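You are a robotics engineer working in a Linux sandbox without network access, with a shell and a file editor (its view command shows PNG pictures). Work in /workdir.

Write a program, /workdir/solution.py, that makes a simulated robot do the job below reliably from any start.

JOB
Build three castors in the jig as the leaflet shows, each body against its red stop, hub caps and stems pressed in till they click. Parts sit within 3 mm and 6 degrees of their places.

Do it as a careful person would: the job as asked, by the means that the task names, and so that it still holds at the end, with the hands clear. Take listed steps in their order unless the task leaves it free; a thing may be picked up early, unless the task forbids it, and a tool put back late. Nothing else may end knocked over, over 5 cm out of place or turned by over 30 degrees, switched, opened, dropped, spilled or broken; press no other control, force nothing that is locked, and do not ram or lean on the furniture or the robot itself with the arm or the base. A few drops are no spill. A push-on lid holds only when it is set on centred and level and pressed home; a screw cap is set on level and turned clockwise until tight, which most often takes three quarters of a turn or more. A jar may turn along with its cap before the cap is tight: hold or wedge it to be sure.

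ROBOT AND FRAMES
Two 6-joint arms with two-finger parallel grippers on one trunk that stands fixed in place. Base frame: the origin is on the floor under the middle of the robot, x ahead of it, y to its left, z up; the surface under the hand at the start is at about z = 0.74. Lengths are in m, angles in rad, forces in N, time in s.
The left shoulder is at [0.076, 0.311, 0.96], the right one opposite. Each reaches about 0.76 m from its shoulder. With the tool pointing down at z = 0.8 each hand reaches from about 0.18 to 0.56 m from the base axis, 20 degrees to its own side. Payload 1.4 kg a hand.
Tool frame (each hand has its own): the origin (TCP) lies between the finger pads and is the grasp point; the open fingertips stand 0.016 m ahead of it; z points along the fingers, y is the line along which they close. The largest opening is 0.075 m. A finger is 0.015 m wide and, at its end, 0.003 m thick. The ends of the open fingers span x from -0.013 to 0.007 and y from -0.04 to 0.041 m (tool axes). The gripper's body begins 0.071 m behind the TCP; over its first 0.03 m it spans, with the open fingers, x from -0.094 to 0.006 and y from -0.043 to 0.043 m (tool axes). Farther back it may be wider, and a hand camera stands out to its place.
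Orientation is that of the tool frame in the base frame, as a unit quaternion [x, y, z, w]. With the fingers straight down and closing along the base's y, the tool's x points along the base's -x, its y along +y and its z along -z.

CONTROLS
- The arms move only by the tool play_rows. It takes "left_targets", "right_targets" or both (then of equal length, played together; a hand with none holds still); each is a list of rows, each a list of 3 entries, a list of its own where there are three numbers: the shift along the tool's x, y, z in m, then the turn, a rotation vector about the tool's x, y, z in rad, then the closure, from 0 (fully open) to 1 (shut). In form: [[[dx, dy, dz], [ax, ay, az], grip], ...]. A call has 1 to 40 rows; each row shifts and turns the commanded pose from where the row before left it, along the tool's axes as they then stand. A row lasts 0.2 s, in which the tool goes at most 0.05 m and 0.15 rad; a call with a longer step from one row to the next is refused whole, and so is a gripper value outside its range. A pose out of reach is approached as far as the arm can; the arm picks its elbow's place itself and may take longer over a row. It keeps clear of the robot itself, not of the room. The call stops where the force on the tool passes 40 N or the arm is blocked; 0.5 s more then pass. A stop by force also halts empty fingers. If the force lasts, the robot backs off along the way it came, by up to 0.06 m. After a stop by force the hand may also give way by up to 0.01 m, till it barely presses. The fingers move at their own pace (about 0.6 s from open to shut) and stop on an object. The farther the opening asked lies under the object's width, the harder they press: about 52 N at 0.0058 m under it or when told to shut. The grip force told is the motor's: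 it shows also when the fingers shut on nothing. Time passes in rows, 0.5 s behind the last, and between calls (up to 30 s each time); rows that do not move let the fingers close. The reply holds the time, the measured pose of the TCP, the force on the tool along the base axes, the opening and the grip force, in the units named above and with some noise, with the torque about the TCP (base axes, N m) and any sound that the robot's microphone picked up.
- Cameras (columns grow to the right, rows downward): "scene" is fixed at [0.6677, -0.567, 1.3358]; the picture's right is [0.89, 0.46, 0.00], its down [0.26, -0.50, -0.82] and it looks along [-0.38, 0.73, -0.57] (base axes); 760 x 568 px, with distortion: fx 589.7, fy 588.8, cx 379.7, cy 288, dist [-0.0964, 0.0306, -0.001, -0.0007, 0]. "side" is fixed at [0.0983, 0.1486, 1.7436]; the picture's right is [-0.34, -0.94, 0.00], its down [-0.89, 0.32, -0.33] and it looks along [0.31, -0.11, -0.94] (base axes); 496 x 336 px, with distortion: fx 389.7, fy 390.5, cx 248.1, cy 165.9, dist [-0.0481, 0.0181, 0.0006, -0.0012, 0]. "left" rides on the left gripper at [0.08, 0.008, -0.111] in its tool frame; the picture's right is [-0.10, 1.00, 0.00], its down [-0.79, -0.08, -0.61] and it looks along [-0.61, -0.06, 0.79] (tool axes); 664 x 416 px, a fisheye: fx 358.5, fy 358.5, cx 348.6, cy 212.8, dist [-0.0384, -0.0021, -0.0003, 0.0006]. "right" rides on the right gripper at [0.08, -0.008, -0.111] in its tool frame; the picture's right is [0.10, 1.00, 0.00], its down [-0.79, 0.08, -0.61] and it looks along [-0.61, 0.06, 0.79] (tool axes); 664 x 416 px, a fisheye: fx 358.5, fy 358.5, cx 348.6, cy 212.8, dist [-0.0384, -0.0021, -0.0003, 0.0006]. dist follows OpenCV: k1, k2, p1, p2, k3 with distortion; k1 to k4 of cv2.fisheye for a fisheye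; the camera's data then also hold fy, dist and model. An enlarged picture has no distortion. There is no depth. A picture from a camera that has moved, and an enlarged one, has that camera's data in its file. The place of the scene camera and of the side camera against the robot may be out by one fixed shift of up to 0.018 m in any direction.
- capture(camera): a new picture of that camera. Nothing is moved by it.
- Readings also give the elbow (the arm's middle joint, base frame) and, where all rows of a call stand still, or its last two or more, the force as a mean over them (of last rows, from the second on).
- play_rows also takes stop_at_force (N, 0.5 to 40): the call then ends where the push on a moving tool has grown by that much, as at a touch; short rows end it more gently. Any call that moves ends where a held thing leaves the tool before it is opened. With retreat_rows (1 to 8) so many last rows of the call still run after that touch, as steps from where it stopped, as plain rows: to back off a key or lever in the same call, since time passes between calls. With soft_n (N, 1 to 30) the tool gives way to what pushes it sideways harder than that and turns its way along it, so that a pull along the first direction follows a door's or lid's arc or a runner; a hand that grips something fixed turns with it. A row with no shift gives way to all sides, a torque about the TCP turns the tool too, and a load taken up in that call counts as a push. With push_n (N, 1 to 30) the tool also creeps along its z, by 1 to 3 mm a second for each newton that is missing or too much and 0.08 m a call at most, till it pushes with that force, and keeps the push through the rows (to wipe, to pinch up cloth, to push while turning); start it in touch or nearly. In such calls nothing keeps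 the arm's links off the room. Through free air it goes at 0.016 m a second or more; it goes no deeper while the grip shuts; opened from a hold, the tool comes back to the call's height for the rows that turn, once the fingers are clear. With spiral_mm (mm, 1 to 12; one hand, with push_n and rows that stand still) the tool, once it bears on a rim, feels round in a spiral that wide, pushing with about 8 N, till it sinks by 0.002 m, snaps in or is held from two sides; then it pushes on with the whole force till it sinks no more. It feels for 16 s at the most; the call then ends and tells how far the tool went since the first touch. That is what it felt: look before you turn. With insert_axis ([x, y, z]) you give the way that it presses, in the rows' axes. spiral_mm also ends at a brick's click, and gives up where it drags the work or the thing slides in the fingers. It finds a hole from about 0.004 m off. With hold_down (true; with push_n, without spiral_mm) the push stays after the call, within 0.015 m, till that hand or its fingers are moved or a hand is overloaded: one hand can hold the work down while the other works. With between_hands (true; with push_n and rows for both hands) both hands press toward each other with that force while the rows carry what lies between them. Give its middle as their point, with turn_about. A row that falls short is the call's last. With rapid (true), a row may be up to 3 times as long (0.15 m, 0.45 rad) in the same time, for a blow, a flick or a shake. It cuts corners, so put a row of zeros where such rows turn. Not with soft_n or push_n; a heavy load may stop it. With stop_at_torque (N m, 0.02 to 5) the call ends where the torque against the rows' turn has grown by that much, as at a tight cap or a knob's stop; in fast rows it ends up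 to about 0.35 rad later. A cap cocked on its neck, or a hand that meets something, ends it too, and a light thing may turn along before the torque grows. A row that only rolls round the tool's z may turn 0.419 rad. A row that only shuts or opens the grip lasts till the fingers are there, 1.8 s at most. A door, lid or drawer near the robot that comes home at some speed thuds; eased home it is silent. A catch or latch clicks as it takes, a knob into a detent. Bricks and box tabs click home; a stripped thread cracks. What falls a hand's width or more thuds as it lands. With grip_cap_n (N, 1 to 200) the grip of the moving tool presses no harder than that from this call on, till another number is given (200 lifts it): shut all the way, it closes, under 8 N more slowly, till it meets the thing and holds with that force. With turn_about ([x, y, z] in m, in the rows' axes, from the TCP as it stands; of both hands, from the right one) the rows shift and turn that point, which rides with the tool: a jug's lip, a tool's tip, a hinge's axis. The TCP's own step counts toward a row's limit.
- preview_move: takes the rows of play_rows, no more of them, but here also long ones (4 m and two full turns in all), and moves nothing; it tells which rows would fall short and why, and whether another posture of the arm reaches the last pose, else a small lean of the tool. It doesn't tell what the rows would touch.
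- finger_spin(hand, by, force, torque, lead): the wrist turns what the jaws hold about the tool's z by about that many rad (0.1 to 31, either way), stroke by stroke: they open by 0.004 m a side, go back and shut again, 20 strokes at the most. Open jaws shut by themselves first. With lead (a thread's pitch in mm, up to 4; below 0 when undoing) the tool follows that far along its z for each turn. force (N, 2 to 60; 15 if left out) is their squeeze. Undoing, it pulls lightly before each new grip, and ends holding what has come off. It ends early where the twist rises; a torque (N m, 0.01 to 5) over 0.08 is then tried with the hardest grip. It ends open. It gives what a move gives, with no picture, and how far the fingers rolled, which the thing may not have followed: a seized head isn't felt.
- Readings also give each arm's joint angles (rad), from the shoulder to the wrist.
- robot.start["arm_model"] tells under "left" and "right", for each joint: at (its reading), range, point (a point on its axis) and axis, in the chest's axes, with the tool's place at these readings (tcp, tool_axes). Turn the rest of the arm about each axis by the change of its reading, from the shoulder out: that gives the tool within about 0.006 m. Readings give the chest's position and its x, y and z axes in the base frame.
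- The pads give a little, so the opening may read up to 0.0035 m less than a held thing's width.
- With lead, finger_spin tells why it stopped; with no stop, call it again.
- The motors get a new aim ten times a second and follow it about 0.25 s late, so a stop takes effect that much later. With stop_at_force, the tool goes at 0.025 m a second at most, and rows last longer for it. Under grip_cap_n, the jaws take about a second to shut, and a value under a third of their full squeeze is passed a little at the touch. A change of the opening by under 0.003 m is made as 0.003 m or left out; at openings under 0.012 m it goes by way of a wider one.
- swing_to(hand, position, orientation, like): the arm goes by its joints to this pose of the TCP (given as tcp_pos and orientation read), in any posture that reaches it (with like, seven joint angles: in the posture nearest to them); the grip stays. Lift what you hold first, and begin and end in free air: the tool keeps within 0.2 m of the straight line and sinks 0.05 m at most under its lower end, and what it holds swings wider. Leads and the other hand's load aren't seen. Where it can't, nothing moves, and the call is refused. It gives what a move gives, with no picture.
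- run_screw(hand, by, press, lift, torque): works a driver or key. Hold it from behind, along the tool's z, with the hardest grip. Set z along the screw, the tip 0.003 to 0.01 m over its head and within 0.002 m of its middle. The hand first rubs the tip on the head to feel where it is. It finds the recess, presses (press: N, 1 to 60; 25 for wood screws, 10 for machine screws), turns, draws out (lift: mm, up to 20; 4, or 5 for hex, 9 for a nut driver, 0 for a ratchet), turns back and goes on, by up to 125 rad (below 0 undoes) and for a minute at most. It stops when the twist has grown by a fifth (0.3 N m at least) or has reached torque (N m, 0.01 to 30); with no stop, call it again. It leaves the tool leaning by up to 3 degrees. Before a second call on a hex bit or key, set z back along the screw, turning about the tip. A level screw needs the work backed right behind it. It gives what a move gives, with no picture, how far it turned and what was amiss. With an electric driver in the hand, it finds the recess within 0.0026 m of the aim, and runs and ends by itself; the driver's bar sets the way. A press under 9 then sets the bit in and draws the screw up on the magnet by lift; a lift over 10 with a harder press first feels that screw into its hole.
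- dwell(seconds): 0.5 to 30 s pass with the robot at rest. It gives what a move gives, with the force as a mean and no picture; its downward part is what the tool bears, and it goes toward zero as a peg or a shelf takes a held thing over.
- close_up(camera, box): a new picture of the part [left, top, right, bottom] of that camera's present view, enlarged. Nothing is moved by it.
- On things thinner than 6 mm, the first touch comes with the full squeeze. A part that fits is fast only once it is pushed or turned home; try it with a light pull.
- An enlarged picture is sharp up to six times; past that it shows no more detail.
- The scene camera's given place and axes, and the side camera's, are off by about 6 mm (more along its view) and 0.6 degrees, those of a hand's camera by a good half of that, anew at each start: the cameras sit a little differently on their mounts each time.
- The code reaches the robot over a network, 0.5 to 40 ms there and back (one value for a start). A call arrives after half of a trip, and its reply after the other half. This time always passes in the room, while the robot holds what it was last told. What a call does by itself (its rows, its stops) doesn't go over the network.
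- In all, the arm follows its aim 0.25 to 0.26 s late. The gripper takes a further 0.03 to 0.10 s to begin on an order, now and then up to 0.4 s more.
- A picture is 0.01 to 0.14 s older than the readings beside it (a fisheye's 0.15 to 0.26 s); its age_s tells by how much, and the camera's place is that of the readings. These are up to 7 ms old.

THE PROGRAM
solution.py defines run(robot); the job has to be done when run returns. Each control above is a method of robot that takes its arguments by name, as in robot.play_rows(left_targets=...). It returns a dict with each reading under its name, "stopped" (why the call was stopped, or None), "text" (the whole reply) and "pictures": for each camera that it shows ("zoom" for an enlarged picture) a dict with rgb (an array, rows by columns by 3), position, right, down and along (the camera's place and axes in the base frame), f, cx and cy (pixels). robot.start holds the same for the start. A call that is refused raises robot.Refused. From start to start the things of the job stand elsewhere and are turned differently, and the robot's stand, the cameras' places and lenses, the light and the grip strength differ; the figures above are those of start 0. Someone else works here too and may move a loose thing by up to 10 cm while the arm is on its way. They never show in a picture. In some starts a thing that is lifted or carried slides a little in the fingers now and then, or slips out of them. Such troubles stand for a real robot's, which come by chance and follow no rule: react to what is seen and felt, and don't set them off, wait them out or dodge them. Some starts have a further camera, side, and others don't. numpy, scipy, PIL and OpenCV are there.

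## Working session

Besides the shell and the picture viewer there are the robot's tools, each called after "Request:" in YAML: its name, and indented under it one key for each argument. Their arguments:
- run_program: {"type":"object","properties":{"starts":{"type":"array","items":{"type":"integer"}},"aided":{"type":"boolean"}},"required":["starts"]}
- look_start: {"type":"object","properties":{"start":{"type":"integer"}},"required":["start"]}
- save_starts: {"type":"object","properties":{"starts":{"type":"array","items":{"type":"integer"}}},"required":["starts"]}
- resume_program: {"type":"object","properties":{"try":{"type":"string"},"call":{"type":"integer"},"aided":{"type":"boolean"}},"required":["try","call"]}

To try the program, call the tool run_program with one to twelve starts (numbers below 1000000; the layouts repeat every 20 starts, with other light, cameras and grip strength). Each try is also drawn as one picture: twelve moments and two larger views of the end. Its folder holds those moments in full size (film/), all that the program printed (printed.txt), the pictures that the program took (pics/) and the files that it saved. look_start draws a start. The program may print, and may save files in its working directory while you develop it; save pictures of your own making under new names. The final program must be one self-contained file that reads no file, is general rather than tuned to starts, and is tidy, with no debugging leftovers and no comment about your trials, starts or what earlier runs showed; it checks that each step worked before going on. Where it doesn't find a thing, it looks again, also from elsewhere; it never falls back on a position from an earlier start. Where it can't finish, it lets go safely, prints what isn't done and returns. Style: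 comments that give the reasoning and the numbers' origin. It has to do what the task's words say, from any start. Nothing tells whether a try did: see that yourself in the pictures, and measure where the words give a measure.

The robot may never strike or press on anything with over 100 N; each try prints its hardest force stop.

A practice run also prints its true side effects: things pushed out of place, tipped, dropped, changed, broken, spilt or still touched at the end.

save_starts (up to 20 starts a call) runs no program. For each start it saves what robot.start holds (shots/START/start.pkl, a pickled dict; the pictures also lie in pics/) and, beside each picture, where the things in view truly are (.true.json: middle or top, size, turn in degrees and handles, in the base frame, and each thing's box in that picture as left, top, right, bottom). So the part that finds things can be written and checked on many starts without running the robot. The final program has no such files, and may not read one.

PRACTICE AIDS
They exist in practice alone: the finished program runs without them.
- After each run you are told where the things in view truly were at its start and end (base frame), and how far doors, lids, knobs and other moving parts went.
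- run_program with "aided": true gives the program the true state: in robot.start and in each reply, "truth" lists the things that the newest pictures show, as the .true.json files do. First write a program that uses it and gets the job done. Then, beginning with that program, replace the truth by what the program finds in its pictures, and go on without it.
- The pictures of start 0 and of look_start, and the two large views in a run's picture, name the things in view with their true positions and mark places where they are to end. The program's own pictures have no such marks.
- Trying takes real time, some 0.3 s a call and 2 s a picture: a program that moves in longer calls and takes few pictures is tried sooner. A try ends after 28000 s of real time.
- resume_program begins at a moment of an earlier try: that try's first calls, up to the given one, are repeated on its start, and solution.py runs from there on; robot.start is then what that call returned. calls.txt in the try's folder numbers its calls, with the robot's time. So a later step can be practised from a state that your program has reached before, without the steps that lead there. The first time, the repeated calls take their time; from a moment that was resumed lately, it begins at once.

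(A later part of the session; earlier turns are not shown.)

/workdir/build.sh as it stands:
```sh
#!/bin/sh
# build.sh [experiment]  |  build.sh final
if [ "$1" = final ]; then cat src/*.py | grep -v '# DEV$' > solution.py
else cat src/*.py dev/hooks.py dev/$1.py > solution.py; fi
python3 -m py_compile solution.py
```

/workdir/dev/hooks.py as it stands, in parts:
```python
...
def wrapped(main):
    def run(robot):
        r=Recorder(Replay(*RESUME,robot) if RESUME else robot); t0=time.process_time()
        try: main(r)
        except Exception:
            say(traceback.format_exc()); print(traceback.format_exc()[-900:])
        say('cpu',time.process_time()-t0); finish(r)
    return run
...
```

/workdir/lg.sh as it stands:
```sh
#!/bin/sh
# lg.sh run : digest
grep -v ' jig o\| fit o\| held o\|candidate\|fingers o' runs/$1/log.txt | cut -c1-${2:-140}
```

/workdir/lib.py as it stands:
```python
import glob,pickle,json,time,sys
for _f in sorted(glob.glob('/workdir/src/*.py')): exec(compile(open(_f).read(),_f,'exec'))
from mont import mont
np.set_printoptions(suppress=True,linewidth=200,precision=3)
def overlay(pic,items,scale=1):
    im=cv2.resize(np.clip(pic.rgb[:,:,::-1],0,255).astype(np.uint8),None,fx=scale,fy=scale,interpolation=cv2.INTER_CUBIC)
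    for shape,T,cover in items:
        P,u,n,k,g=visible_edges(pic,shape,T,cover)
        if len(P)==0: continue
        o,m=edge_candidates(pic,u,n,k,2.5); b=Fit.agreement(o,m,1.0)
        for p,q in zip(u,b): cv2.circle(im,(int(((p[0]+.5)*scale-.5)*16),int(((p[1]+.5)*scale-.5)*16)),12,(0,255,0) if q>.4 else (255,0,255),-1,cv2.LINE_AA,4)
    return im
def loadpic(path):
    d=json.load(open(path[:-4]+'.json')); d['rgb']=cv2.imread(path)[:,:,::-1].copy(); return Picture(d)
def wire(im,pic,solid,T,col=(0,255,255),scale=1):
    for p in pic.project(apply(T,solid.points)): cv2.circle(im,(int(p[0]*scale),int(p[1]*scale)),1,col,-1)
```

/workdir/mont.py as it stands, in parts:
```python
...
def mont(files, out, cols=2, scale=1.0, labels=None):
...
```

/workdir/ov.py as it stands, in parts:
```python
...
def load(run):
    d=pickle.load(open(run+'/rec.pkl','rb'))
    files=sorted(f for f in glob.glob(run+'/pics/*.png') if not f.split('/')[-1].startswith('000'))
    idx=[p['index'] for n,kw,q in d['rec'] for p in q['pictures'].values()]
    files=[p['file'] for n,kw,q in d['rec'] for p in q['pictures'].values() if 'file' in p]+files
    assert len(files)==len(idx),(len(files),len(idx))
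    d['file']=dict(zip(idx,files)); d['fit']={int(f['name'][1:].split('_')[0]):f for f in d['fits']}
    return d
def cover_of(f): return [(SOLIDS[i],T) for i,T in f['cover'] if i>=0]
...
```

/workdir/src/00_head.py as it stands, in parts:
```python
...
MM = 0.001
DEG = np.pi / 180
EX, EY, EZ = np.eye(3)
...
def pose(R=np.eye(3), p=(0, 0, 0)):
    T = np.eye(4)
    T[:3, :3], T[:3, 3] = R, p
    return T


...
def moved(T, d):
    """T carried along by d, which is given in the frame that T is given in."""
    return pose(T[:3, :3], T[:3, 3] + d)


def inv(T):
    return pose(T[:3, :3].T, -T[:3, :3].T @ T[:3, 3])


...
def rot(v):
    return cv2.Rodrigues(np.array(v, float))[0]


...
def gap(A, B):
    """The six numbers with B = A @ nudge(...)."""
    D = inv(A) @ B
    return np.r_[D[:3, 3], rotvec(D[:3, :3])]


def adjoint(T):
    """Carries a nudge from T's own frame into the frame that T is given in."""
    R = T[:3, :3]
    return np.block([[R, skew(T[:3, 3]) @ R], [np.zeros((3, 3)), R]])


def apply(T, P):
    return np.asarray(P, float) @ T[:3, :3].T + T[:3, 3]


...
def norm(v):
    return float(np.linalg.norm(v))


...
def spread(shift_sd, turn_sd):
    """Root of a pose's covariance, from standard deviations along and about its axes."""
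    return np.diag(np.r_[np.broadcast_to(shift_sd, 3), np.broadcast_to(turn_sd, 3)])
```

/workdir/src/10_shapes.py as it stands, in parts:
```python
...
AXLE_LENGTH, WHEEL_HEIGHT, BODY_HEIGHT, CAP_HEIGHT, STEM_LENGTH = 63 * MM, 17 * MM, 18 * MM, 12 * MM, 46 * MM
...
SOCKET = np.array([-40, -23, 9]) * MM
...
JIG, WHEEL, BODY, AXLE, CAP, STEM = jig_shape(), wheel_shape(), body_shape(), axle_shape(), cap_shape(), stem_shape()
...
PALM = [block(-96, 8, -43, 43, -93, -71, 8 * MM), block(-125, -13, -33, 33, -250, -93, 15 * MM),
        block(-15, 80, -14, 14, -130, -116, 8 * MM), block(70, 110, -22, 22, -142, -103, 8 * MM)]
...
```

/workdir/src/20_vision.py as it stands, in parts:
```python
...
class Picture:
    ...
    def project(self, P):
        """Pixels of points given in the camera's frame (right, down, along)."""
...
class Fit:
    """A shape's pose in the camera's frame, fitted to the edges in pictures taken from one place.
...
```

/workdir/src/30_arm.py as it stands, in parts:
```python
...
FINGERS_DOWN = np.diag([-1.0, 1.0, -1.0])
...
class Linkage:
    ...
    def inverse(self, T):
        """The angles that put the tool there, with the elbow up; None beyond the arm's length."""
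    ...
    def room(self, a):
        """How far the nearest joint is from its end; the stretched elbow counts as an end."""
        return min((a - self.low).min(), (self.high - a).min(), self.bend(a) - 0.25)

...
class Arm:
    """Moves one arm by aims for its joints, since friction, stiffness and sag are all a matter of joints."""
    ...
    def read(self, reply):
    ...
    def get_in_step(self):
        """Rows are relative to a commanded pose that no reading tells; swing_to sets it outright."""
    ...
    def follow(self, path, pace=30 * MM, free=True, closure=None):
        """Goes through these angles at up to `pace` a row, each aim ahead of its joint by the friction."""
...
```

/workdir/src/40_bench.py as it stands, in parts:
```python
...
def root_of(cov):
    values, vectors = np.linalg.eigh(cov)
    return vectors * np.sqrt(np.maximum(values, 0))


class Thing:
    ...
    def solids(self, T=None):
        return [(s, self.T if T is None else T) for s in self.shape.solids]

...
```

```bash
cd /workdir && ./lg.sh 022_start25 130 | sed -n '/ways stem/,$p' | head -90; cat jl.py
```

```text
530 ways stem 0 [(np.float64(1.0), 'left'), (np.float64(0.9), 'left'), (np.float64(1.0), 'left')]
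535 pick miss [-0.53 -0.37 -1.09] [0.01 0.42 0.04]
537 pick miss [-1.02 -0.13 -0.89] [ 0.04  0.58 -0.01]
539 shut 0.01 57.60
543 bearer [ -0.43 -89.68  29.85] -0.76
545 line up ahead 4.78 miss [-0.01 -0.7   1.26] askew 0.14
547 line up ahead 3.12 miss [0.01 0.49 1.48] askew 0.49
549 line up ahead 3.95 miss [-0.   -0.21  1.06] askew 0.70
551 line up ahead 3.38 miss [0.   0.32 0.1 ] askew 0.93
552 tried [ 0.  0. -0.] 0 2.87 [ 2.33  0.18 -3.57]
553 tried [ 0.  0. -0.] 1.50 8.61 [ 2.75  0.09 -2.85]
554 home -0.18 [ 2.14 -0.32 -3.51]
559 sitting stem 0.72 [-1.07 -0.58 -0.4 ] 1.36 0.01
564 vice miss [-1.74  2.84 -1.36] [ 0.62  0.21 -0.02]
566 vice miss [-0.36  0.22  0.1 ] [0.7  0.36 0.02]
568 TEXT heard: snap
569 clamped 56.00 58.40 [ 0.3   0.35 -1.93] ['heard: snap']
574 off stop 0.09 -0.14
574 DONE stem 0 1020.50
574 ways stem 1 [(np.float64(1.0), 'left'), (np.float64(0.9), 'left')]
579 pick miss [-0.04 -0.59 -2.81] [0.14 0.73 0.05]
581 pick miss [-0.6  -0.64 -1.72] [ 0.26  1.18 -0.04]
583 pick miss [1.89 0.41 0.42] [ 0.22  1.04 -0.09]
585 shut 0.01 58.00
589 bearer [ 0.81 -0.31 29.75] -0.38
591 line up ahead 7.30 miss [0.   0.34 2.46] askew 1.01
593 line up ahead 4.43 miss [0.   0.28 0.75] askew 1.24
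595 line up ahead 4.67 miss [-0.   -0.    0.85] askew 1.47
597 line up ahead 4.18 miss [-0.   -0.06  1.03] askew 1.57
599 line up ahead 3.88 miss [0.   0.11 0.99] askew 1.66
601 line up ahead 1.92 miss [ 0.    0.46 -0.33] askew 1.65
602 tried [ 0.  0. -0.] 0 -1.26 [ 2.82  0.22 -3.67]
603 tried [ 0.  0. -0.] 1.50 -2.06 [ 4.76  0.13 -3.74]
604 tried [ 0.  0. -0.] 3 -2.84 [ 6.45  0.11 -3.76]
605 blocked at [-0.02  0.16 -4.85]
609 line up ahead 1.98 miss [ 0.01  1.77 -1.09] askew 0.48
611 line up ahead 3.58 miss [0.01 1.22 0.51] askew 0.45
613 line up ahead 3.06 miss [ 0.01  1.16 -0.36] askew 0.43
615 line up ahead 4.57 miss [-0.   -0.5   1.06] askew 0.32
617 line up ahead 1.70 miss [ 0.01  1.79 -1.28] askew 0.42
619 line up ahead 4.63 miss [0.   0.59 0.51] askew 0.49
620 tried [-0.   -0.07 -0.8 ] 0 -1.38 [ 4.09  0.24 -5.36]
621 tried [-0.   -0.07 -0.8 ] 1.50 -1.98 [ 5.54  0.19 -4.51]
622 tried [-0.   -0.07 -0.8 ] 3 -2.75 [ 6.94  0.24 -4.13]
623 blocked at [-0.04 -1.14 -6.28]
627 line up ahead 3.63 miss [0.   0.32 0.52] askew 0.24
628 tried [0.   0.07 0.8 ] 0 -0.70 [ 3.34  0.15 -4.2 ]
629 tried [0.   0.07 0.8 ] 1.50 -1.42 [ 5.55  0.15 -4.9 ]
630 tried [0.   0.07 0.8 ] 3 -2.16 [ 7.09  0.09 -4.83]
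631 blocked at [-0.39 -0.82 -4.11]
635 line up ahead 0.96 miss [ 0.01  1.08 -0.39] askew 0.34
637 line up ahead 4.12 miss [ 0.    0.03 -0.07] askew 0.16
638 tried [ 0.01  0.8  -0.07] 0 -0.16 [ 4.84  0.11 -6.81]
639 tried [ 0.01  0.8  -0.07] 1.50 9.99 [ 3.2   0.04 -3.83]
640 home -2.37 [ 3.44 -0.07 -5.89]
645 sitting stem 0.71 [-2.24 -0.56 -0.44] 0.96 0.00
650 vice miss [-1.67  2.09 -0.42] [0.17 0.2  0.11]
652 vice miss [-1.22  0.84  0.19] [0.39 0.39 0.56]
654 vice miss [-2.77  0.21 -1.3 ] [0.91 0.55 0.64]
656 TEXT heard: snap
657 clamped 56.00 57.60 [ 0.34  0.53 -3.38] ['heard: snap']
662 off stop -0.18 0.20
662 DONE stem 1 1173.60
662 ways stem 2 [(np.float64(1.0), 'left')]
667 pick miss [-0.33 -0.59 -2.07] [ 0.38  0.52 -0.02]
669 pick miss [2.91 0.47 1.47] [0.14 0.3  0.13]
671 pick miss [-0.63 -1.18 -1.76] [0.36 0.85 0.  ]
673 pick miss [ 0.25 -0.72 -0.75] [ 0.53  1.26 -0.12]
675 shut 0.01 57.90
679 bearer [ 0.59 91.02 29.83] -0.22
681 line up ahead 4.11 miss [ 0.    0.31 -0.55] askew 0.17
682 tried [ 0.  0. -0.] 0 -1.13 [ 4.85  0.12 -6.71]
683 tried [ 0.  0. -0.] 1.50 -1.63 [ 6.    0.09 -5.82]
684 tried [ 0.  0. -0.] 3 -2.30 [ 7.38  0.12 -5.5 ]
685 blocked at [-0.7  -2.29 -1.04]
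689 line up ahead 5.79 miss [0.   0.74 0.99] askew 0.66
691 line up ahead 3.77 miss [0.   0.51 1.42] askew 1.13
693 line up ahead 4.45 miss [0.   0.53 0.65] askew 1.14
695 line up ahead 2.87 miss [0.   0.55 0.33] askew 1.43
696 tried [-0.   -0.05 -0.8 ] 0 -2.78 [ 1.99 -0.07 -2.55]
697 tried [-0.   -0.05 -0.8 ] 1.50 -3.37 [ 4.63 -0.05 -3.77]
698 tried [-0.   -0.05 -0.8 ] 3 -4.28 [ 5.96  0.   -3.19]
699 blocked at [-0.44 -0.88 -8.65]
703 line up ahead 3.79 miss [ 0.    1.1  -0.53] askew 0.22
705 line up ahead 4.32 miss [ 0.    0.95 -0.16] askew 0.38
707 line up ahead 4.70 miss [0.   0.73 0.3 ] askew 0.29
708 tried [0.   0.05 0.8 ] 0 -1.65 [ 4.    0.05 -5.94]
709 tried [0.   0.05 0.8 ] 1.50 -2.29 [ 4.41  0.1  -3.49]
710 tried [0.   0.05 0.8 ] 3 9.06 [ 2.68 -0.1  -0.67]
711 home -4.03 [ 3.02  0.28 -5.07]
exec(open('/workdir/lib.py').read())
def jointlog(folder,rs=None,rt=None):
    d=pickle.load(open(folder+'/rec.pkl','rb'))
    class R: pass
    r=R(); r.start=d['start']; A={s:Arm(r,s) for s in('left','right')}; cmd={s:A[s].linkage.forward(A[s].angles)[0] for s in A}
    out=[]; s='left'
    for i,(name,kw,q) in enumerate(d['rec'],1):
        if name=='swing_to':
            s=kw['hand']; cmd[s]=inv(A[s].chest)@pose(Rotation.from_quat(kw['orientation']).as_matrix(),kw['position']); A[s].read(q)
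        if name in('play_rows','dwell'):
            if name=='play_rows': s='left' if 'left_targets' in kw else 'right'
            a=A[s]; before=a.angles; aim0=a.linkage.inverse(cmd[s]); path=[aim0]
            for row in kw.get(s+'_targets',[]): cmd[s]=cmd[s]@nudge(np.r_[row[0] if rs is None else np.round(row[0],rs),row[1] if rt is None else np.round(row[1],rt)]); path.append(a.linkage.inverse(cmd[s]))
            a.read(q)
            T,axes,points=a.linkage.forward(a.angles); J=np.hstack([np.cross(axes,T[:3,3]-points),axes])
            tau=J@np.r_[q[s+'_force'],q[s+'_ft_torque']]
            out.append(dict(i=i,s=s,n=len(path)-1,aim0=aim0,aim=path[-1],before=before,q=a.angles,tau=tau,t=q['time_s'],path=path,name=name,reply=q))
    return out
if __name__=='__main__':
    lo,hi=int(sys.argv[2]),int(sys.argv[3])
    np.set_printoptions(precision=1,formatter={'float':lambda x:'%5.1f'%x})
    for o in jointlog(sys.argv[1]):
        if lo<=o['i']<=hi: print(o['i'],o['s'][0],'%2d'%o['n'],'da',(o['aim']-o['aim0'])*1e3,'dq',(o['q']-o['before'])*1e3,'lag',(o['aim']-o['q'])*1e3,*(['F',-o['tau']/STIFFNESS*1e3] if len(sys.argv)>4 else []))
```

```bash
cd /workdir && sed -i 's/Arm(r,s) for/Arm(r,s,[]) for/' jl.py && python3 jl.py runs/022_start25 586 640 F
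```

```text
586 l  7 da [  0.1 -87.6 -19.4  80.9  -0.1   0.5] dq [ -1.6 -56.8 -15.6  77.0   2.2   2.9] lag [  0.6 -15.2  -8.1   0.2  -1.9  -1.3] F [ -3.6 -13.5  -5.1   2.5 -15.9   5.8]
587 l 29 da [-684.7 -701.4 1010.9 -269.6 356.2 582.8] dq [-685.5 -722.7 995.8 -253.6 354.2 580.0] lag [  1.4   6.1   7.0 -15.8   0.1   1.5] F [ -2.0   3.5   3.5   6.2 -11.6   7.1]
590 l 22 da [ 28.6 117.0 -48.8 -92.3 -24.0 -44.0] dq [ 25.9 118.5 -32.3 -102.6 -19.1 -37.0] lag [  4.1   4.7  -9.5  -5.4  -4.8  -5.4] F [  3.3  -0.3  -3.7 -22.7  11.0  -4.6]
592 l 11 da [  4.5   7.5 -16.7  21.4  -0.0   0.1] dq [  2.5   4.8 -20.8  21.4   0.3  -2.1] lag [  6.1   7.4  -5.3  -5.4  -5.2  -3.2] F [  1.3  -7.4 -15.9 -65.6  10.2  -4.6]
594 l 11 da [ -0.3   1.7  -7.3   8.8  -0.0   0.0] dq [  1.1   0.8  -3.7   7.0  -0.5   0.1] lag [  4.7   8.3  -9.0  -3.6  -4.7  -3.3] F [  1.3  -3.2 -10.2 -44.5   6.8  -5.7]
596 l 11 da [  0.8   1.9  -6.0   7.6  -0.0  -0.1] dq [  1.2   3.8  -4.1   1.6  -0.9  -0.0] lag [  4.3   6.4 -10.8   2.4  -3.8  -3.5] F [  1.6  -3.4 -12.9 -56.5   9.4  -6.3]
598 l 12 da [  0.4   1.1  -3.7   2.1   0.2   0.2] dq [ -0.1   2.5  -4.1   3.4  -0.1  -0.0] lag [  4.9   4.9 -10.4   1.1  -3.6  -3.3] F [ -0.6  -2.4  -8.1 -37.3  -5.3   4.0]
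600 l 12 da [ -0.0   0.8  -3.7   3.2  -0.0   0.1] dq [  2.3  -1.3  -4.5   1.5  -1.9  -1.0] lag [  2.5   7.0  -9.6   2.7  -1.8  -2.2] F [  3.2   1.3  -3.6 -20.9  12.7  -7.4]
602 l 20 da [  9.5  29.5 -34.1   0.5  -0.1  -0.3] dq [  5.1  30.9 -26.4  23.7  -5.0   1.0] lag [  6.9   5.6 -17.3 -20.5   3.1  -3.4] F [  3.1  -7.8 -17.1 -71.2  16.2  -5.3]
603 l  4 da [  1.2  -3.6  -8.7 -37.0   7.0   0.3] dq [  0.4   1.7  -5.9   7.8   0.3  -0.1] lag [  7.7   0.3 -20.0 -65.3   9.9  -3.1] F [  3.6  -4.0 -18.3 -87.9  21.2  -2.4]
604 l  4 da [  1.7  -3.5  -8.8 -37.0   6.7  -0.3] dq [  0.1   0.5  -2.2   1.7   0.0   0.0] lag [  9.2  -3.7 -26.6 -104.0  16.5  -3.3] F [  1.7 -16.6 -42.9 -183.2  14.1   7.1]
606 l  2 da [ -7.5  -1.3  25.0  97.6 -19.5   1.3] dq [ -3.3   0.1  -0.1   4.9  -0.2   2.1] lag [  5.1  -5.1  -1.4 -11.3  -2.8  -4.1] F [ -0.0  -2.8  -1.9  -5.7   2.5   3.0]
607 l  8 da [-16.9 -43.5  45.3  -3.9   8.5  17.0] dq [-15.0 -35.9  33.5  -0.4  11.5  14.1] lag [  3.2 -12.6  10.3 -14.8  -5.7  -1.2] F [ -1.5  -3.0   2.8  18.2  -8.4   7.7]
608 l 18 da [  6.1  17.4  16.7 -81.4   5.0 -10.8] dq [ -0.8  -0.9  33.5 -95.0  10.7  -2.2] lag [ 10.1   5.7  -6.4  -1.2 -11.4  -9.8] F [  0.5  -4.2 -13.2 -55.7   3.5  -3.5]
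610 l 13 da [ -2.8   0.3   4.7  -6.1   5.0   2.9] dq [  1.7   1.2   5.4  -3.2  -3.1  -3.0] lag [  5.6   4.7  -7.1  -4.1  -3.2  -4.0] F [  2.1  -6.0 -12.4 -49.4  14.9  -2.3]
612 l 12 da [  1.9  -0.2  -2.6   6.0  -0.1  -0.0] dq [  0.9  -2.6  -0.9   1.4  -0.7   0.2] lag [  6.6   7.1  -8.8   0.5  -2.6  -4.2] F [ -2.6  -2.1  -9.2 -38.6  -9.9   5.2]
614 l 12 da [  0.3   0.1   1.6  -3.6   0.0  -0.1] dq [  1.4   1.1   5.7  -3.6   3.8  -2.2] lag [  5.5   6.1 -12.9   0.5  -6.4  -2.1] F [  0.8  -6.3 -13.3 -54.4   0.9   2.8]
616 l 11 da [ -1.4   1.6  -4.8   4.4  -0.0   0.1] dq [ -2.7   0.1 -15.3  14.4  -2.4   2.1] lag [  6.8   7.7  -2.4  -9.4  -4.0  -4.0] F [ -3.5  -4.4 -11.8 -50.8 -18.4   8.2]
618 l 13 da [  0.3  -1.4   3.1   1.0   0.0  -0.0] dq [  1.3  -1.2  12.1  -8.9  -0.4  -1.9] lag [  5.8   7.5 -11.4   0.5  -3.6  -2.1] F [ -0.3  -3.4 -12.4 -54.2   0.1  -2.8]
620 l 25 da [  8.8  36.8 -42.4   6.2  -0.0   0.0] dq [  6.7  35.9 -37.4  29.1  -7.1   1.8] lag [  8.0   8.3 -16.4 -22.4   3.4  -3.9] F [  3.4  -6.3 -18.7 -78.5  17.0  -3.1]
621 l  4 da [  1.4  -3.2  -8.8 -36.7   6.9  -0.0] dq [  0.9   4.2  -8.2   9.5  -0.6   2.1] lag [  8.5   0.9 -17.0 -68.6  11.0  -6.1] F [  7.6  -2.2 -17.9 -84.5  32.1  -2.3]
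622 l  4 da [  1.4  -3.6  -8.5 -36.6   6.9  -0.0] dq [  0.6  -0.0  -0.8  -0.5  -1.7  -2.1] lag [  9.2  -2.7 -24.7 -104.7  19.6  -4.1] F [  4.3  -9.9 -34.4 -147.9  19.7   0.9]
624 l  2 da [ -7.3  -2.4  23.6  98.6 -22.7   1.8] dq [ -1.9  -0.2   0.9   3.6  -1.9  -2.1] lag [  3.8  -4.9  -1.9  -9.8  -1.2  -0.2] F [ -0.7  -0.7   6.4  30.9   0.3  -1.4]
625 l  8 da [-16.0 -42.9  45.4  -5.8   7.5  13.3] dq [-14.9 -35.2  36.3  -8.4   8.5  19.1] lag [  2.7 -12.6   7.2  -7.1  -2.2  -6.0] F [ -2.9   1.5  16.8  78.9 -13.5  -0.5]
626 l 14 da [ 12.2   8.4 -13.2 -19.1   0.9 -10.6] dq [  7.1 -11.6   8.0 -27.1   9.0  -5.0] lag [  7.9   7.4 -14.0   0.8 -10.4 -11.6] F [  3.3  -1.2  -8.0 -36.4  13.7  -5.0]
628 l 23 da [  5.7  34.1 -37.9   4.8   4.0   4.6] dq [  7.4  35.2 -35.9  28.3  -8.7  -3.1] lag [  6.2   6.4 -16.0 -22.7   2.3  -3.9] F [  6.5  -8.9 -22.7 -91.3  24.3   0.9]
629 l  4 da [  1.2  -3.1  -9.0 -36.6   7.0   0.1] dq [ -1.4   0.4  -3.7   4.1   0.3   0.9] lag [  8.7   2.9 -21.3 -63.4   8.9  -4.7] F [  1.1  -3.0 -11.9 -56.8   8.6   0.9]
630 l  4 da [  1.5  -3.6  -8.7 -36.4   6.8  -0.1] dq [ -0.8   2.2  -1.6  -0.4   2.5   2.1] lag [ 11.1  -2.8 -28.5 -99.3  13.2  -6.9] F [  3.3  -9.0 -34.6 -150.4  15.6   4.1]
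632 l  2 da [ -9.1  -1.9  25.8  93.4 -16.3   4.7] dq [ -1.3   0.3   0.2   5.1  -1.2   2.0] lag [  3.3  -5.0  -2.8 -11.0  -1.9  -4.2] F [  2.0  -1.6  -0.4  -1.4  10.6  -5.7]
633 l  8 da [-15.6 -43.2  46.4  -3.9   8.3  17.5] dq [-13.4 -38.3  39.8 -10.1   7.3  14.9] lag [  1.1  -9.9   3.8  -4.9  -0.9  -1.7] F [  1.6  -3.1   2.9  19.6  10.5   0.3]
634 l 12 da [ 19.2  22.9 -18.6 -24.9 -10.7 -28.2] dq [  9.6   9.3  -9.6 -24.4   2.8 -19.0] lag [ 10.7   3.7  -5.3  -5.4 -14.4 -10.9] F [  1.3  -3.3 -13.3 -55.3   3.7   1.2]
636 l 13 da [ -3.1  -3.8   5.7   1.1   8.0   2.2] dq [  0.6  -8.2  10.4  -0.1   0.4  -3.1] lag [  7.0   8.1  -9.9  -4.1  -6.9  -5.5] F [  2.0   0.3  -3.1 -18.1   9.0  -3.9]
638 l 24 da [  9.4  35.7 -42.1   8.8   0.5   0.1] dq [  7.0  30.7 -35.1  25.8  -7.0   0.0] lag [  9.3  13.0 -16.8 -21.1   0.6  -5.4] F [  3.6  -3.2 -19.2 -84.5  17.8  -2.4]
639 l  4 da [  1.4  -3.1  -8.9 -36.8   6.8  -0.0] dq [  1.7   8.5 -12.7 -31.3   8.8   0.1] lag [  9.1   1.4 -13.0 -26.5  -1.4  -5.5] F [  0.7  -8.3 -20.7 -95.5   4.6   3.3]
640 l 10 da [ 16.2  46.8 -48.9  48.9 -23.3 -24.0] dq [ 15.3  37.7 -48.7  35.2 -17.8 -23.1] lag [  9.9  10.6 -13.2 -12.8  -6.9  -6.4] F [  1.4  -0.8 -19.0 -83.4   0.3  -1.2]
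```

```bash
cd /workdir && grep -n '^60[15] \|^62[37] \|^631 \|^619 ' runs/022_start25/log.txt | cut -c1-150
```

```text
959:601    jig o661_jig n 73 share 0.45 moved [0.21 1.78 0.4 ] [ 0.11 -0.09  0.25]
960:601    held o662_stem n 58 share 0.76 moved [ 0.05 -0.    0.16] [0.3  0.09 0.  ]
961:601 line up ahead 1.92 miss [ 0.    0.46 -0.33] askew 1.65
965:605    jig o663_jig n 77 share 0.42 moved [1.64 1.51 1.56] [ 0.12 -0.38  0.23]
966:605    held o664_stem n 57 share 0.78 moved [ 0.16 -0.05  0.35] [-0.13  0.02  0.  ]
967:605 blocked at [-0.02  0.16 -4.85]
983:619    jig o675_jig n 67 share 0.45 moved [0.26 1.48 0.35] [ 0.07 -0.07  0.23]
984:619    held o676_stem n 59 share 0.74 moved [-0.1   0.01 -0.18] [ 0.05 -0.01 -0.  ]
985:619 line up ahead 4.63 miss [0.   0.59 0.51] askew 0.49
989:623    jig o677_jig n 77 share 0.44 moved [1.69 1.69 1.46] [ 0.09 -0.34  0.29]
990:623    held o678_stem n 60 share 0.77 moved [ 0.14 -0.01  0.3 ] [0.16 0.04 0.  ]
991:623 blocked at [-0.04 -1.14 -6.28]
992:627    jig o679_jig n 72 share 0.43 moved [0.5  1.52 0.5 ] [ 0.07 -0.12  0.24]
993:627    held o680_stem n 60 share 0.78 moved [ 0.12 -0.03  0.31] [-0.02 -0.07  0.  ]
994:627 line up ahead 3.63 miss [0.   0.32 0.52] askew 0.24
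998:631    jig o681_jig n 79 share 0.40 moved [1.64 1.48 1.47] [ 0.04 -0.38  0.27]
999:631    held o682_stem n 60 share 0.77 moved [-0.22  0.04 -0.63] [ 0.1   0.05 -0.  ]
1000:631 blocked at [-0.39 -0.82 -4.11]
```

```bash
cd /workdir && python3 ov.py runs/022_start25 2 620 661 662 663 679; grep ' jig o' runs/022_start25/log.txt | awk '{print $1,$5,$7}' | awk '$3<0.6' | tr '\n' ';'
```

```text
39 0 0.00;40 0 0.00;47 0 0.00;48 0 0.00;49 0 0.00;51 0 0.00;52 0 0.00;104 0 0.00;105 0 0.00;107 0 0.00;109 0 0.00;125 0 0.00;126 0 0.00;128 0 0.00;130 0 0.00;162 116 0.53;164 126 0.51;166 109 0.47;213 122 0.59;241 206 0.58;283 220 0.58;391 0 0.00;392 0 0.00;394 0 0.00;396 0 0.00;413 0 0.00;414 0 0.00;416 0 0.00;418 0 0.00;437 0 0.00;438 0 0.00;440 0 0.00;442 0 0.00;473 0 0.00;474 0 0.00;502 0 0.00;503 0 0.00;505 0 0.00;507 0 0.00;532 0 0.00;533 0 0.00;535 0 0.00;537 0 0.00;545 86 0.48;547 86 0.49;549 87 0.45;551 88 0.51;564 34 0.58;566 36 0.56;576 0 0.00;577 0 0.00;579 12 0.56;581 12 0.55;583 12 0.57;589 119 0.59;591 71 0.44;593 74 0.44;595 74 0.39;597 74 0.37;599 74 0.36;601 73 0.45;605 77 0.42;609 76 0.43;611 65 0.45;613 74 0.43;615 72 0.43;617 72 0.45;619 67 0.45;623 77 0.44;627 72 0.43;631 79 0.40;635 71 0.43;637 73 0.41;650 43 0.48;652 43 0.45;654 43 0.45;664 0 0.00;665 0 0.00;667 0 0.00;669 0 0.00;671 0 0.00;673 0 0.00;685 66 0.55;699 64 0.58;705 62 0.59;
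```

View /workdir/tmp/ov.png

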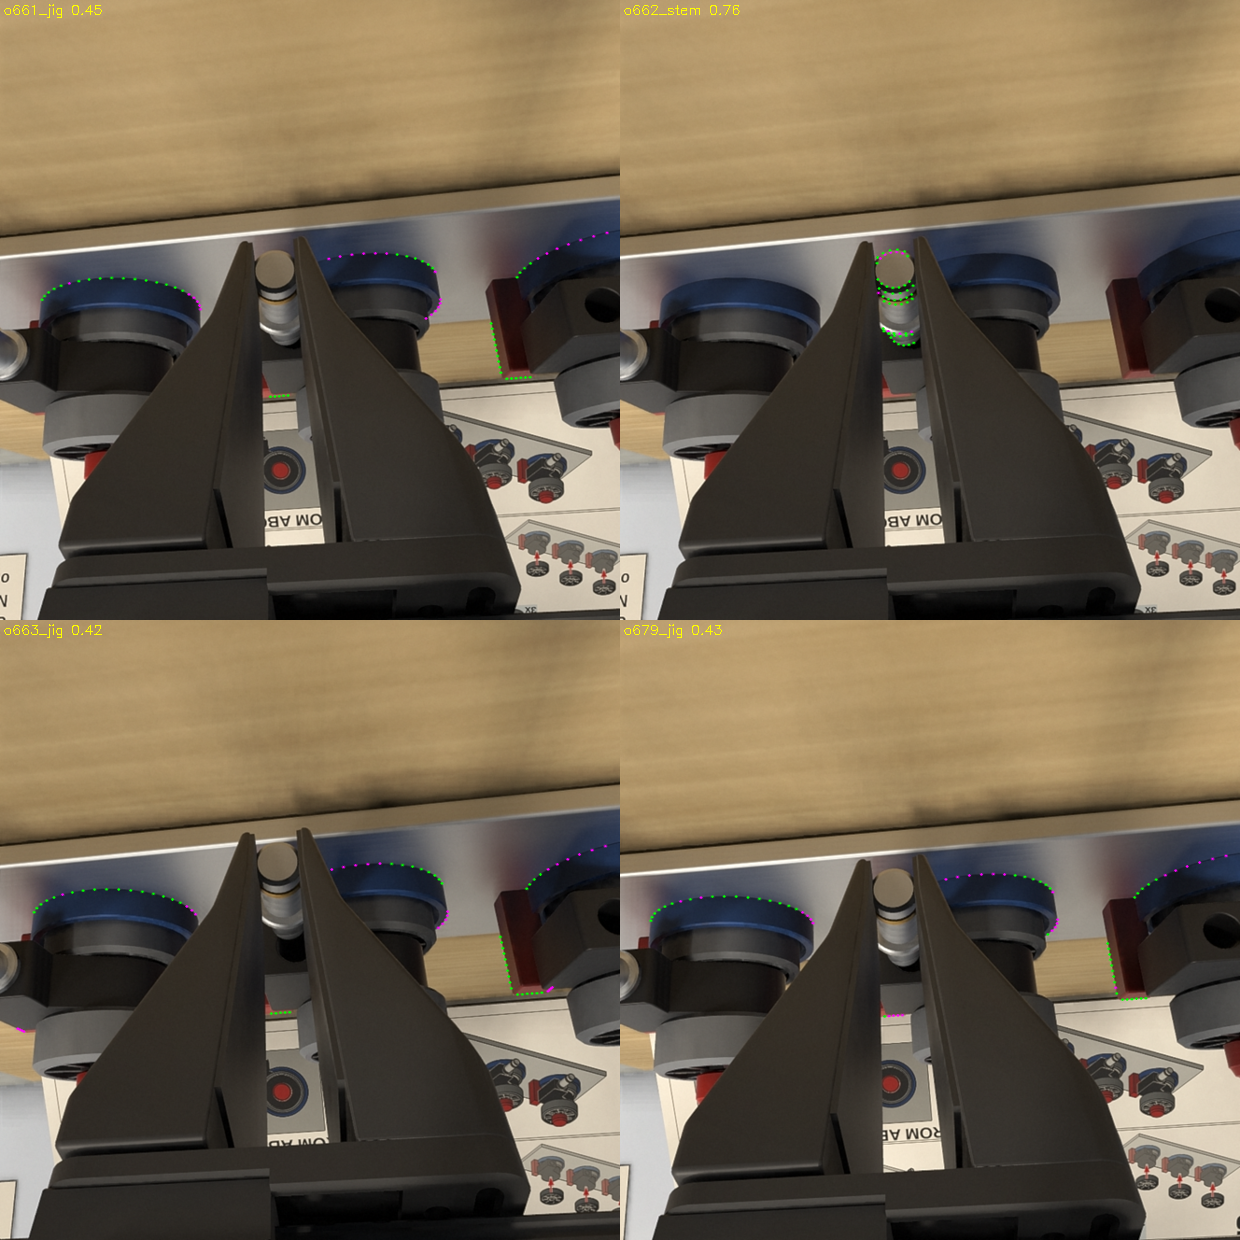

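```bash
cd /workdir && cat > tmp/sb.py <<'E'
import sys
src=open('/workdir/ov.py').read().split("if __name__")[0]; exec(src)
d=load('runs/022_start25'); F=d['fits']; ims=[];labs=[]
body=None
for i,f in enumerate(F):
    if f['what']=='fit' and f['name'].endswith('body') and f['pics'][0] in (542,588,678): body=f['camera']@f['T']; print('body',body[:3,3]*1e3)
    if f['what']=='held' and f['name'].endswith('stem') and body is not None and len(f['pics'])==1:
        j=F[i-1]; pic=loadpic(d['file'][f['pics'][0]])
        camera=inv(j['guess']); cov=(j['root']/1.3)@(j['root']/1.3).T
        cover=[(s,T) for s,T in cover_of(j) if not(s in BODY.solids and norm((camera@T)[:3,3]-body[:3,3])<0.01)]+[(s,inv(camera)) for s in JIG.solids[1:]+JIG.rings]
        own=spread([.4*MM,.4*MM,.3*MM],[.3*DEG,.3*DEG,1.5*DEG]); both=np.c_[own,adjoint(inv(body))@root_of(cov)]
        fit=Fit([pic],BODY,inv(camera)@body,root_of(both@both.T),cover)
        tip=apply(f['T'],EZ*STEM_LENGTH)
        print(f['pics'][0],'n %d share %.2f'%(fit.count,fit.share),'tip in body: by body',(apply(inv(fit.T),tip)-SOCKET)*1e3,'by jig',(apply(inv(j['T']@body),tip)-SOCKET)*1e3,'bare',(apply(inv(j['guess']@body),tip)-SOCKET)*1e3,'%.2f'%j['share'])
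        if f['pics'][0] in(551,601,619,637,681,707):
            im=overlay(pic,[(BODY,fit.T,cover)],1.6); h=im.shape[0]; u=(pic.project(tip)*1.6).astype(int); ims.append(im[max(u[1]-200,0):u[1]+220,max(u[0]-150,0):u[0]+270]); labs.append(str(f['pics'][0]))
mont(ims,'tmp/ov.png',3,1,labs)
E
python3 tmp/sb.py
```

```text
body [ -0.429 -89.676  29.85 ]
545 n 0 share 0.00 tip in body: by body [-4.73   0.718 -0.798] by jig [-5.744 -0.612 -1.256] bare [-4.73   0.718 -0.798] 0.48
547 n 0 share 0.00 tip in body: by body [-3.073 -0.479 -1.023] by jig [-3.912 -2.056 -1.297] bare [-3.073 -0.479 -1.023] 0.49
549 n 0 share 0.00 tip in body: by body [-3.904  0.23  -0.601] by jig [-4.816 -1.139 -1.065] bare [-3.904  0.23  -0.601] 0.45
551 n 0 share 0.00 tip in body: by body [-3.329 -0.302  0.358] by jig [-4.155 -1.817  0.009] bare [-3.329 -0.302  0.358] 0.51
body [ 0.702 -0.302 30.063]
591 n 0 share 0.00 tip in body: by body [-6.853 -0.903 -2.074] by jig [-7.188 -2.082 -2.31 ] bare [-6.853 -0.903 -2.074] 0.44
593 n 0 share 0.00 tip in body: by body [-3.96  -0.809 -0.388] by jig [-4.157 -2.175 -0.622] bare [-3.96  -0.809 -0.388] 0.44
595 n 0 share 0.00 tip in body: by body [-4.21  -0.529 -0.485] by jig [-4.475 -1.982 -0.841] bare [-4.21  -0.529 -0.485] 0.39
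597 n 0 share 0.00 tip in body: by body [-3.726 -0.467 -0.67 ] by jig [-3.947 -1.564 -1.076] bare [-3.726 -0.467 -0.67 ] 0.37
599 n 0 share 0.00 tip in body: by body [-3.42  -0.631 -0.635] by jig [-3.798 -1.621 -1.038] bare [-3.42  -0.631 -0.635] 0.36
601 n 0 share 0.00 tip in body: by body [-1.442 -0.958  0.668] by jig [-1.673 -2.489  0.388] bare [-1.442 -0.958  0.668] 0.45
605 n 0 share 0.00 tip in body: by body [ 0.394 -0.312 -4.53 ] by jig [-1.109 -1.614 -5.75 ] bare [ 0.394 -0.312 -4.53 ] 0.42
609 n 22 share 0.34 tip in body: by body [-2.068 -3.267  0.321] by jig [-1.878 -3.348  0.329] bare [-1.483 -2.33   0.633] 0.43
611 n 0 share 0.00 tip in body: by body [-3.108 -1.805 -0.959] by jig [-3.243 -3.121 -1.012] bare [-3.108 -1.805 -0.959] 0.45
613 n 0 share 0.00 tip in body: by body [-2.577 -1.741 -0.091] by jig [-2.953 -3.2   -0.399] bare [-2.577 -1.741 -0.091] 0.43
615 n 0 share 0.00 tip in body: by body [-4.121 -0.092 -1.494] by jig [-4.525 -1.468 -1.772] bare [-4.121 -0.092 -1.494] 0.43
617 n 21 share 0.32 tip in body: by body [-2.173 -3.076  0.516] by jig [-1.404 -3.578  0.591] bare [-1.205 -2.353  0.814] 0.45
619 n 0 share 0.00 tip in body: by body [-4.169 -1.182 -0.945] by jig [-4.466 -2.451 -1.207] bare [-4.169 -1.182 -0.945] 0.45
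623 n 0 share 0.00 tip in body: by body [ 0.386 -1.61  -5.964] by jig [-1.23  -3.075 -7.121] bare [ 0.386 -1.61  -5.964] 0.44
627 n 0 share 0.00 tip in body: by body [-3.158 -0.774  0.629] by jig [-3.657 -2.077  0.257] bare [-3.158 -0.774  0.629] 0.43
631 n 0 share 0.00 tip in body: by body [ 0.05  -1.296 -3.793] by jig [-1.479 -2.587 -4.966] bare [ 0.05  -1.296 -3.793] 0.40
635 n 0 share 0.00 tip in body: by body [-0.484 -0.766  0.655] by jig [-0.882 -2.196  0.385] bare [-0.484 -0.766  0.655] 0.43
637 n 0 share 0.00 tip in body: by body [-3.656  0.244  0.367] by jig [-4.161 -1.324  0.06 ] bare [-3.656  0.244  0.367] 0.41
body [ 0.344 91.02  29.877]
681 n 0 share 0.00 tip in body: by body [-3.404 -0.891  1.116] by jig [-3.747 -0.393  0.99 ] bare [-3.404 -0.891  1.116] 0.64
685 n 0 share 0.00 tip in body: by body [-0.345 -2.362 -0.629] by jig [-1.944 -1.595 -1.63 ] bare [-0.345 -2.362 -0.629] 0.55
689 n 0 share 0.00 tip in body: by body [-5.081 -0.823 -1.195] by jig [-5.445 -0.874 -1.332] bare [-5.081 -0.823 -1.195] 0.60
691 n 0 share 0.00 tip in body: by body [-3.101 -0.786 -1.604] by jig [-3.429 -0.64  -1.786] bare [-3.101 -0.786 -1.604] 0.62
693 n 0 share 0.00 tip in body: by body [-3.671 -1.026 -0.767] by jig [-4.102 -0.66  -1.007] bare [-3.671 -1.026 -0.767] 0.60
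695 n 0 share 0.00 tip in body: by body [-2.123 -0.626 -0.733] by jig [-2.519 -0.682 -0.699] bare [-2.123 -0.626 -0.733] 0.62
699 n 0 share 0.00 tip in body: by body [ 1.593 -1.99  -7.188] by jig [-0.145 -0.949 -8.236] bare [ 1.593 -1.99  -7.188] 0.58
703 n 0 share 0.00 tip in body: by body [-2.96  -1.544  1.999] by jig [-3.423 -1.134  1.77 ] bare [-2.96  -1.544  1.999] 0.60
705 n 0 share 0.00 tip in body: by body [-3.482 -1.433  1.613] by jig [-3.958 -0.976  1.401] bare [-3.482 -1.433  1.613] 0.59
707 n 0 share 0.00 tip in body: by body [-4.098 -1.22   1.158] by jig [-4.341 -0.76   0.946] bare [-4.098 -1.22   1.158] 0.61
```

View /workdir/tmp/ov.png

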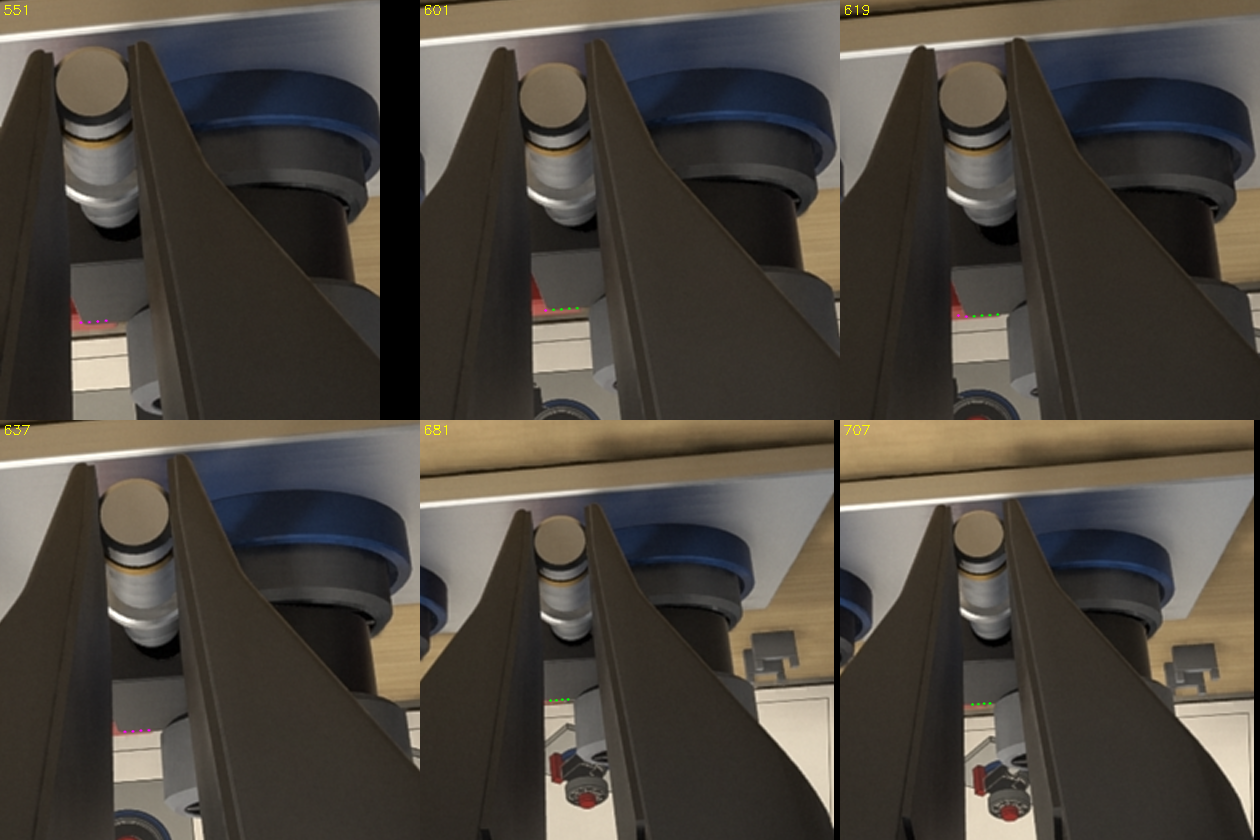

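```bash
cd /workdir && tail -1 runs/022_start25/log.txt; cat > dev/x8.py <<'E'
def main(robot):
    arm=Arm(robot,'left',[]); other=Arm(robot,'right',[]); arm.get_in_step(); other.get_in_step()
    other.follow([other.linkage.inverse(pose(FINGERS_DOWN,(0.34,-0.4,0.02)))])
    arm.follow([arm.linkage.inverse(pose(rot(-EY*0.3)@FINGERS_DOWN,(0.38,0.2,-0.08)))])
    rng=np.random.default_rng(0); out=[]
    while len(out)<330:
        wide=len(out)>=170
        y,z=rng.uniform(0.0,0.4),rng.uniform(0.755,0.87)
        R=rot(EZ*rng.uniform(-1,1)*(110 if wide else 8)*DEG)@rot(-EY*rng.uniform(-12,48)*DEG)@FINGERS_DOWN
        x=0.15-min(apply(pose(R),s.corners)[:,0].min() for s in PALM)
        A=inv(arm.chest)@pose(R,(x+0.06,y,z))
        path=[moved(A,-EX*0.003*k) for k in range(39)]
        aa=[arm.linkage.inverse(T) for T in path]
        ok=[a is not None and arm.linkage.room(a)>0.05 for a in aa]
        if not all(ok[:25]): continue
        path=path[:ok.index(False)] if False in ok else path
        path=[moved(A,EX*0.03)]+path
        rows=[];C=arm.command
        for T in path:
            rows.append([*gap(C,T).reshape(2,3).tolist(),0.8]); C=T
        r=robot._r.preview_move(left_targets=rows)
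        out.append((path,r['text']))
    pickle.dump((out,robot.start['arm_model'],arm.chest),open('prev.pkl','wb'))
run=wrapped(main)
E
./build.sh x8
```

```text
734 cpu 122.48
```

Request:
run_program:
  starts: [22]

```text
start 22: the program ran to its end; ended at 14 s after 334 calls; force stops 0; side effects: none; picture: runs/024_start22/film.png
truly, at the start (base frame, m): castor axle middle [0.299, -0.09, 0.78], turned -139.0 degrees; castor wheel middle [0.279, 0.486, 0.757], turned -90.0 degrees; castor wheel middle [0.269, 0.346, 0.757], turned 102.0 degrees; castor body middle [0.289, 0.009, 0.758], turned -90.0 degrees; castor axle middle [0.566, -0.013, 0.78], turned 178.0 degrees; castor wheel middle [0.578, 0.517, 0.757], turned 125.0 degrees; castor wheel middle [0.359, 0.406, 0.757], turned -90.0 degrees; castor body middle [0.379, 0.009, 0.758], turned -90.0 degrees; castor axle middle [0.473, -0.149, 0.747], turned 1.0 degrees; castor wheel middle [0.412, 0.511, 0.757], turned 96.0 degrees; castor wheel middle [0.439, 0.406, 0.757], turned -90.0 degrees; castor body middle [0.469, 0.009, 0.758], turned -90.0 degrees; hub cap middle [0.529, 0.261, 0.755], turned -90.0 degrees; castor stem middle [0.521, 0.476, 0.766], turned -90.0 degrees; hub cap middle [0.529, 0.201, 0.755], turned -90.0 degrees; castor stem middle [0.521, 0.421, 0.766], turned -90.0 degrees
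truly, at the end (base frame, m): castor axle middle [0.299, -0.09, 0.78], turned -139.0 degrees; castor wheel middle [0.279, 0.486, 0.757], turned -90.0 degrees; castor wheel middle [0.269, 0.346, 0.757], turned 102.0 degrees; castor body middle [0.289, 0.009, 0.758], turned -90.0 degrees; castor axle middle [0.566, -0.013, 0.78], turned 178.0 degrees; castor wheel middle [0.578, 0.517, 0.757], turned 125.0 degrees; castor wheel middle [0.359, 0.406, 0.757], turned -90.0 degrees; castor body middle [0.379, 0.009, 0.758], turned -90.0 degrees; castor axle middle [0.473, -0.149, 0.747], turned 1.0 degrees; castor wheel middle [0.412, 0.511, 0.757], turned 96.0 degrees; castor wheel middle [0.439, 0.406, 0.757], turned -90.0 degrees; castor body middle [0.469, 0.009, 0.758], turned -90.0 degrees; hub cap middle [0.529, 0.261, 0.755], turned -90.0 degrees; castor stem middle [0.521, 0.476, 0.766], turned -90.0 degrees; hub cap middle [0.529, 0.201, 0.755], turned -90.0 degrees; castor stem middle [0.521, 0.421, 0.766], turned -90.0 degrees
```

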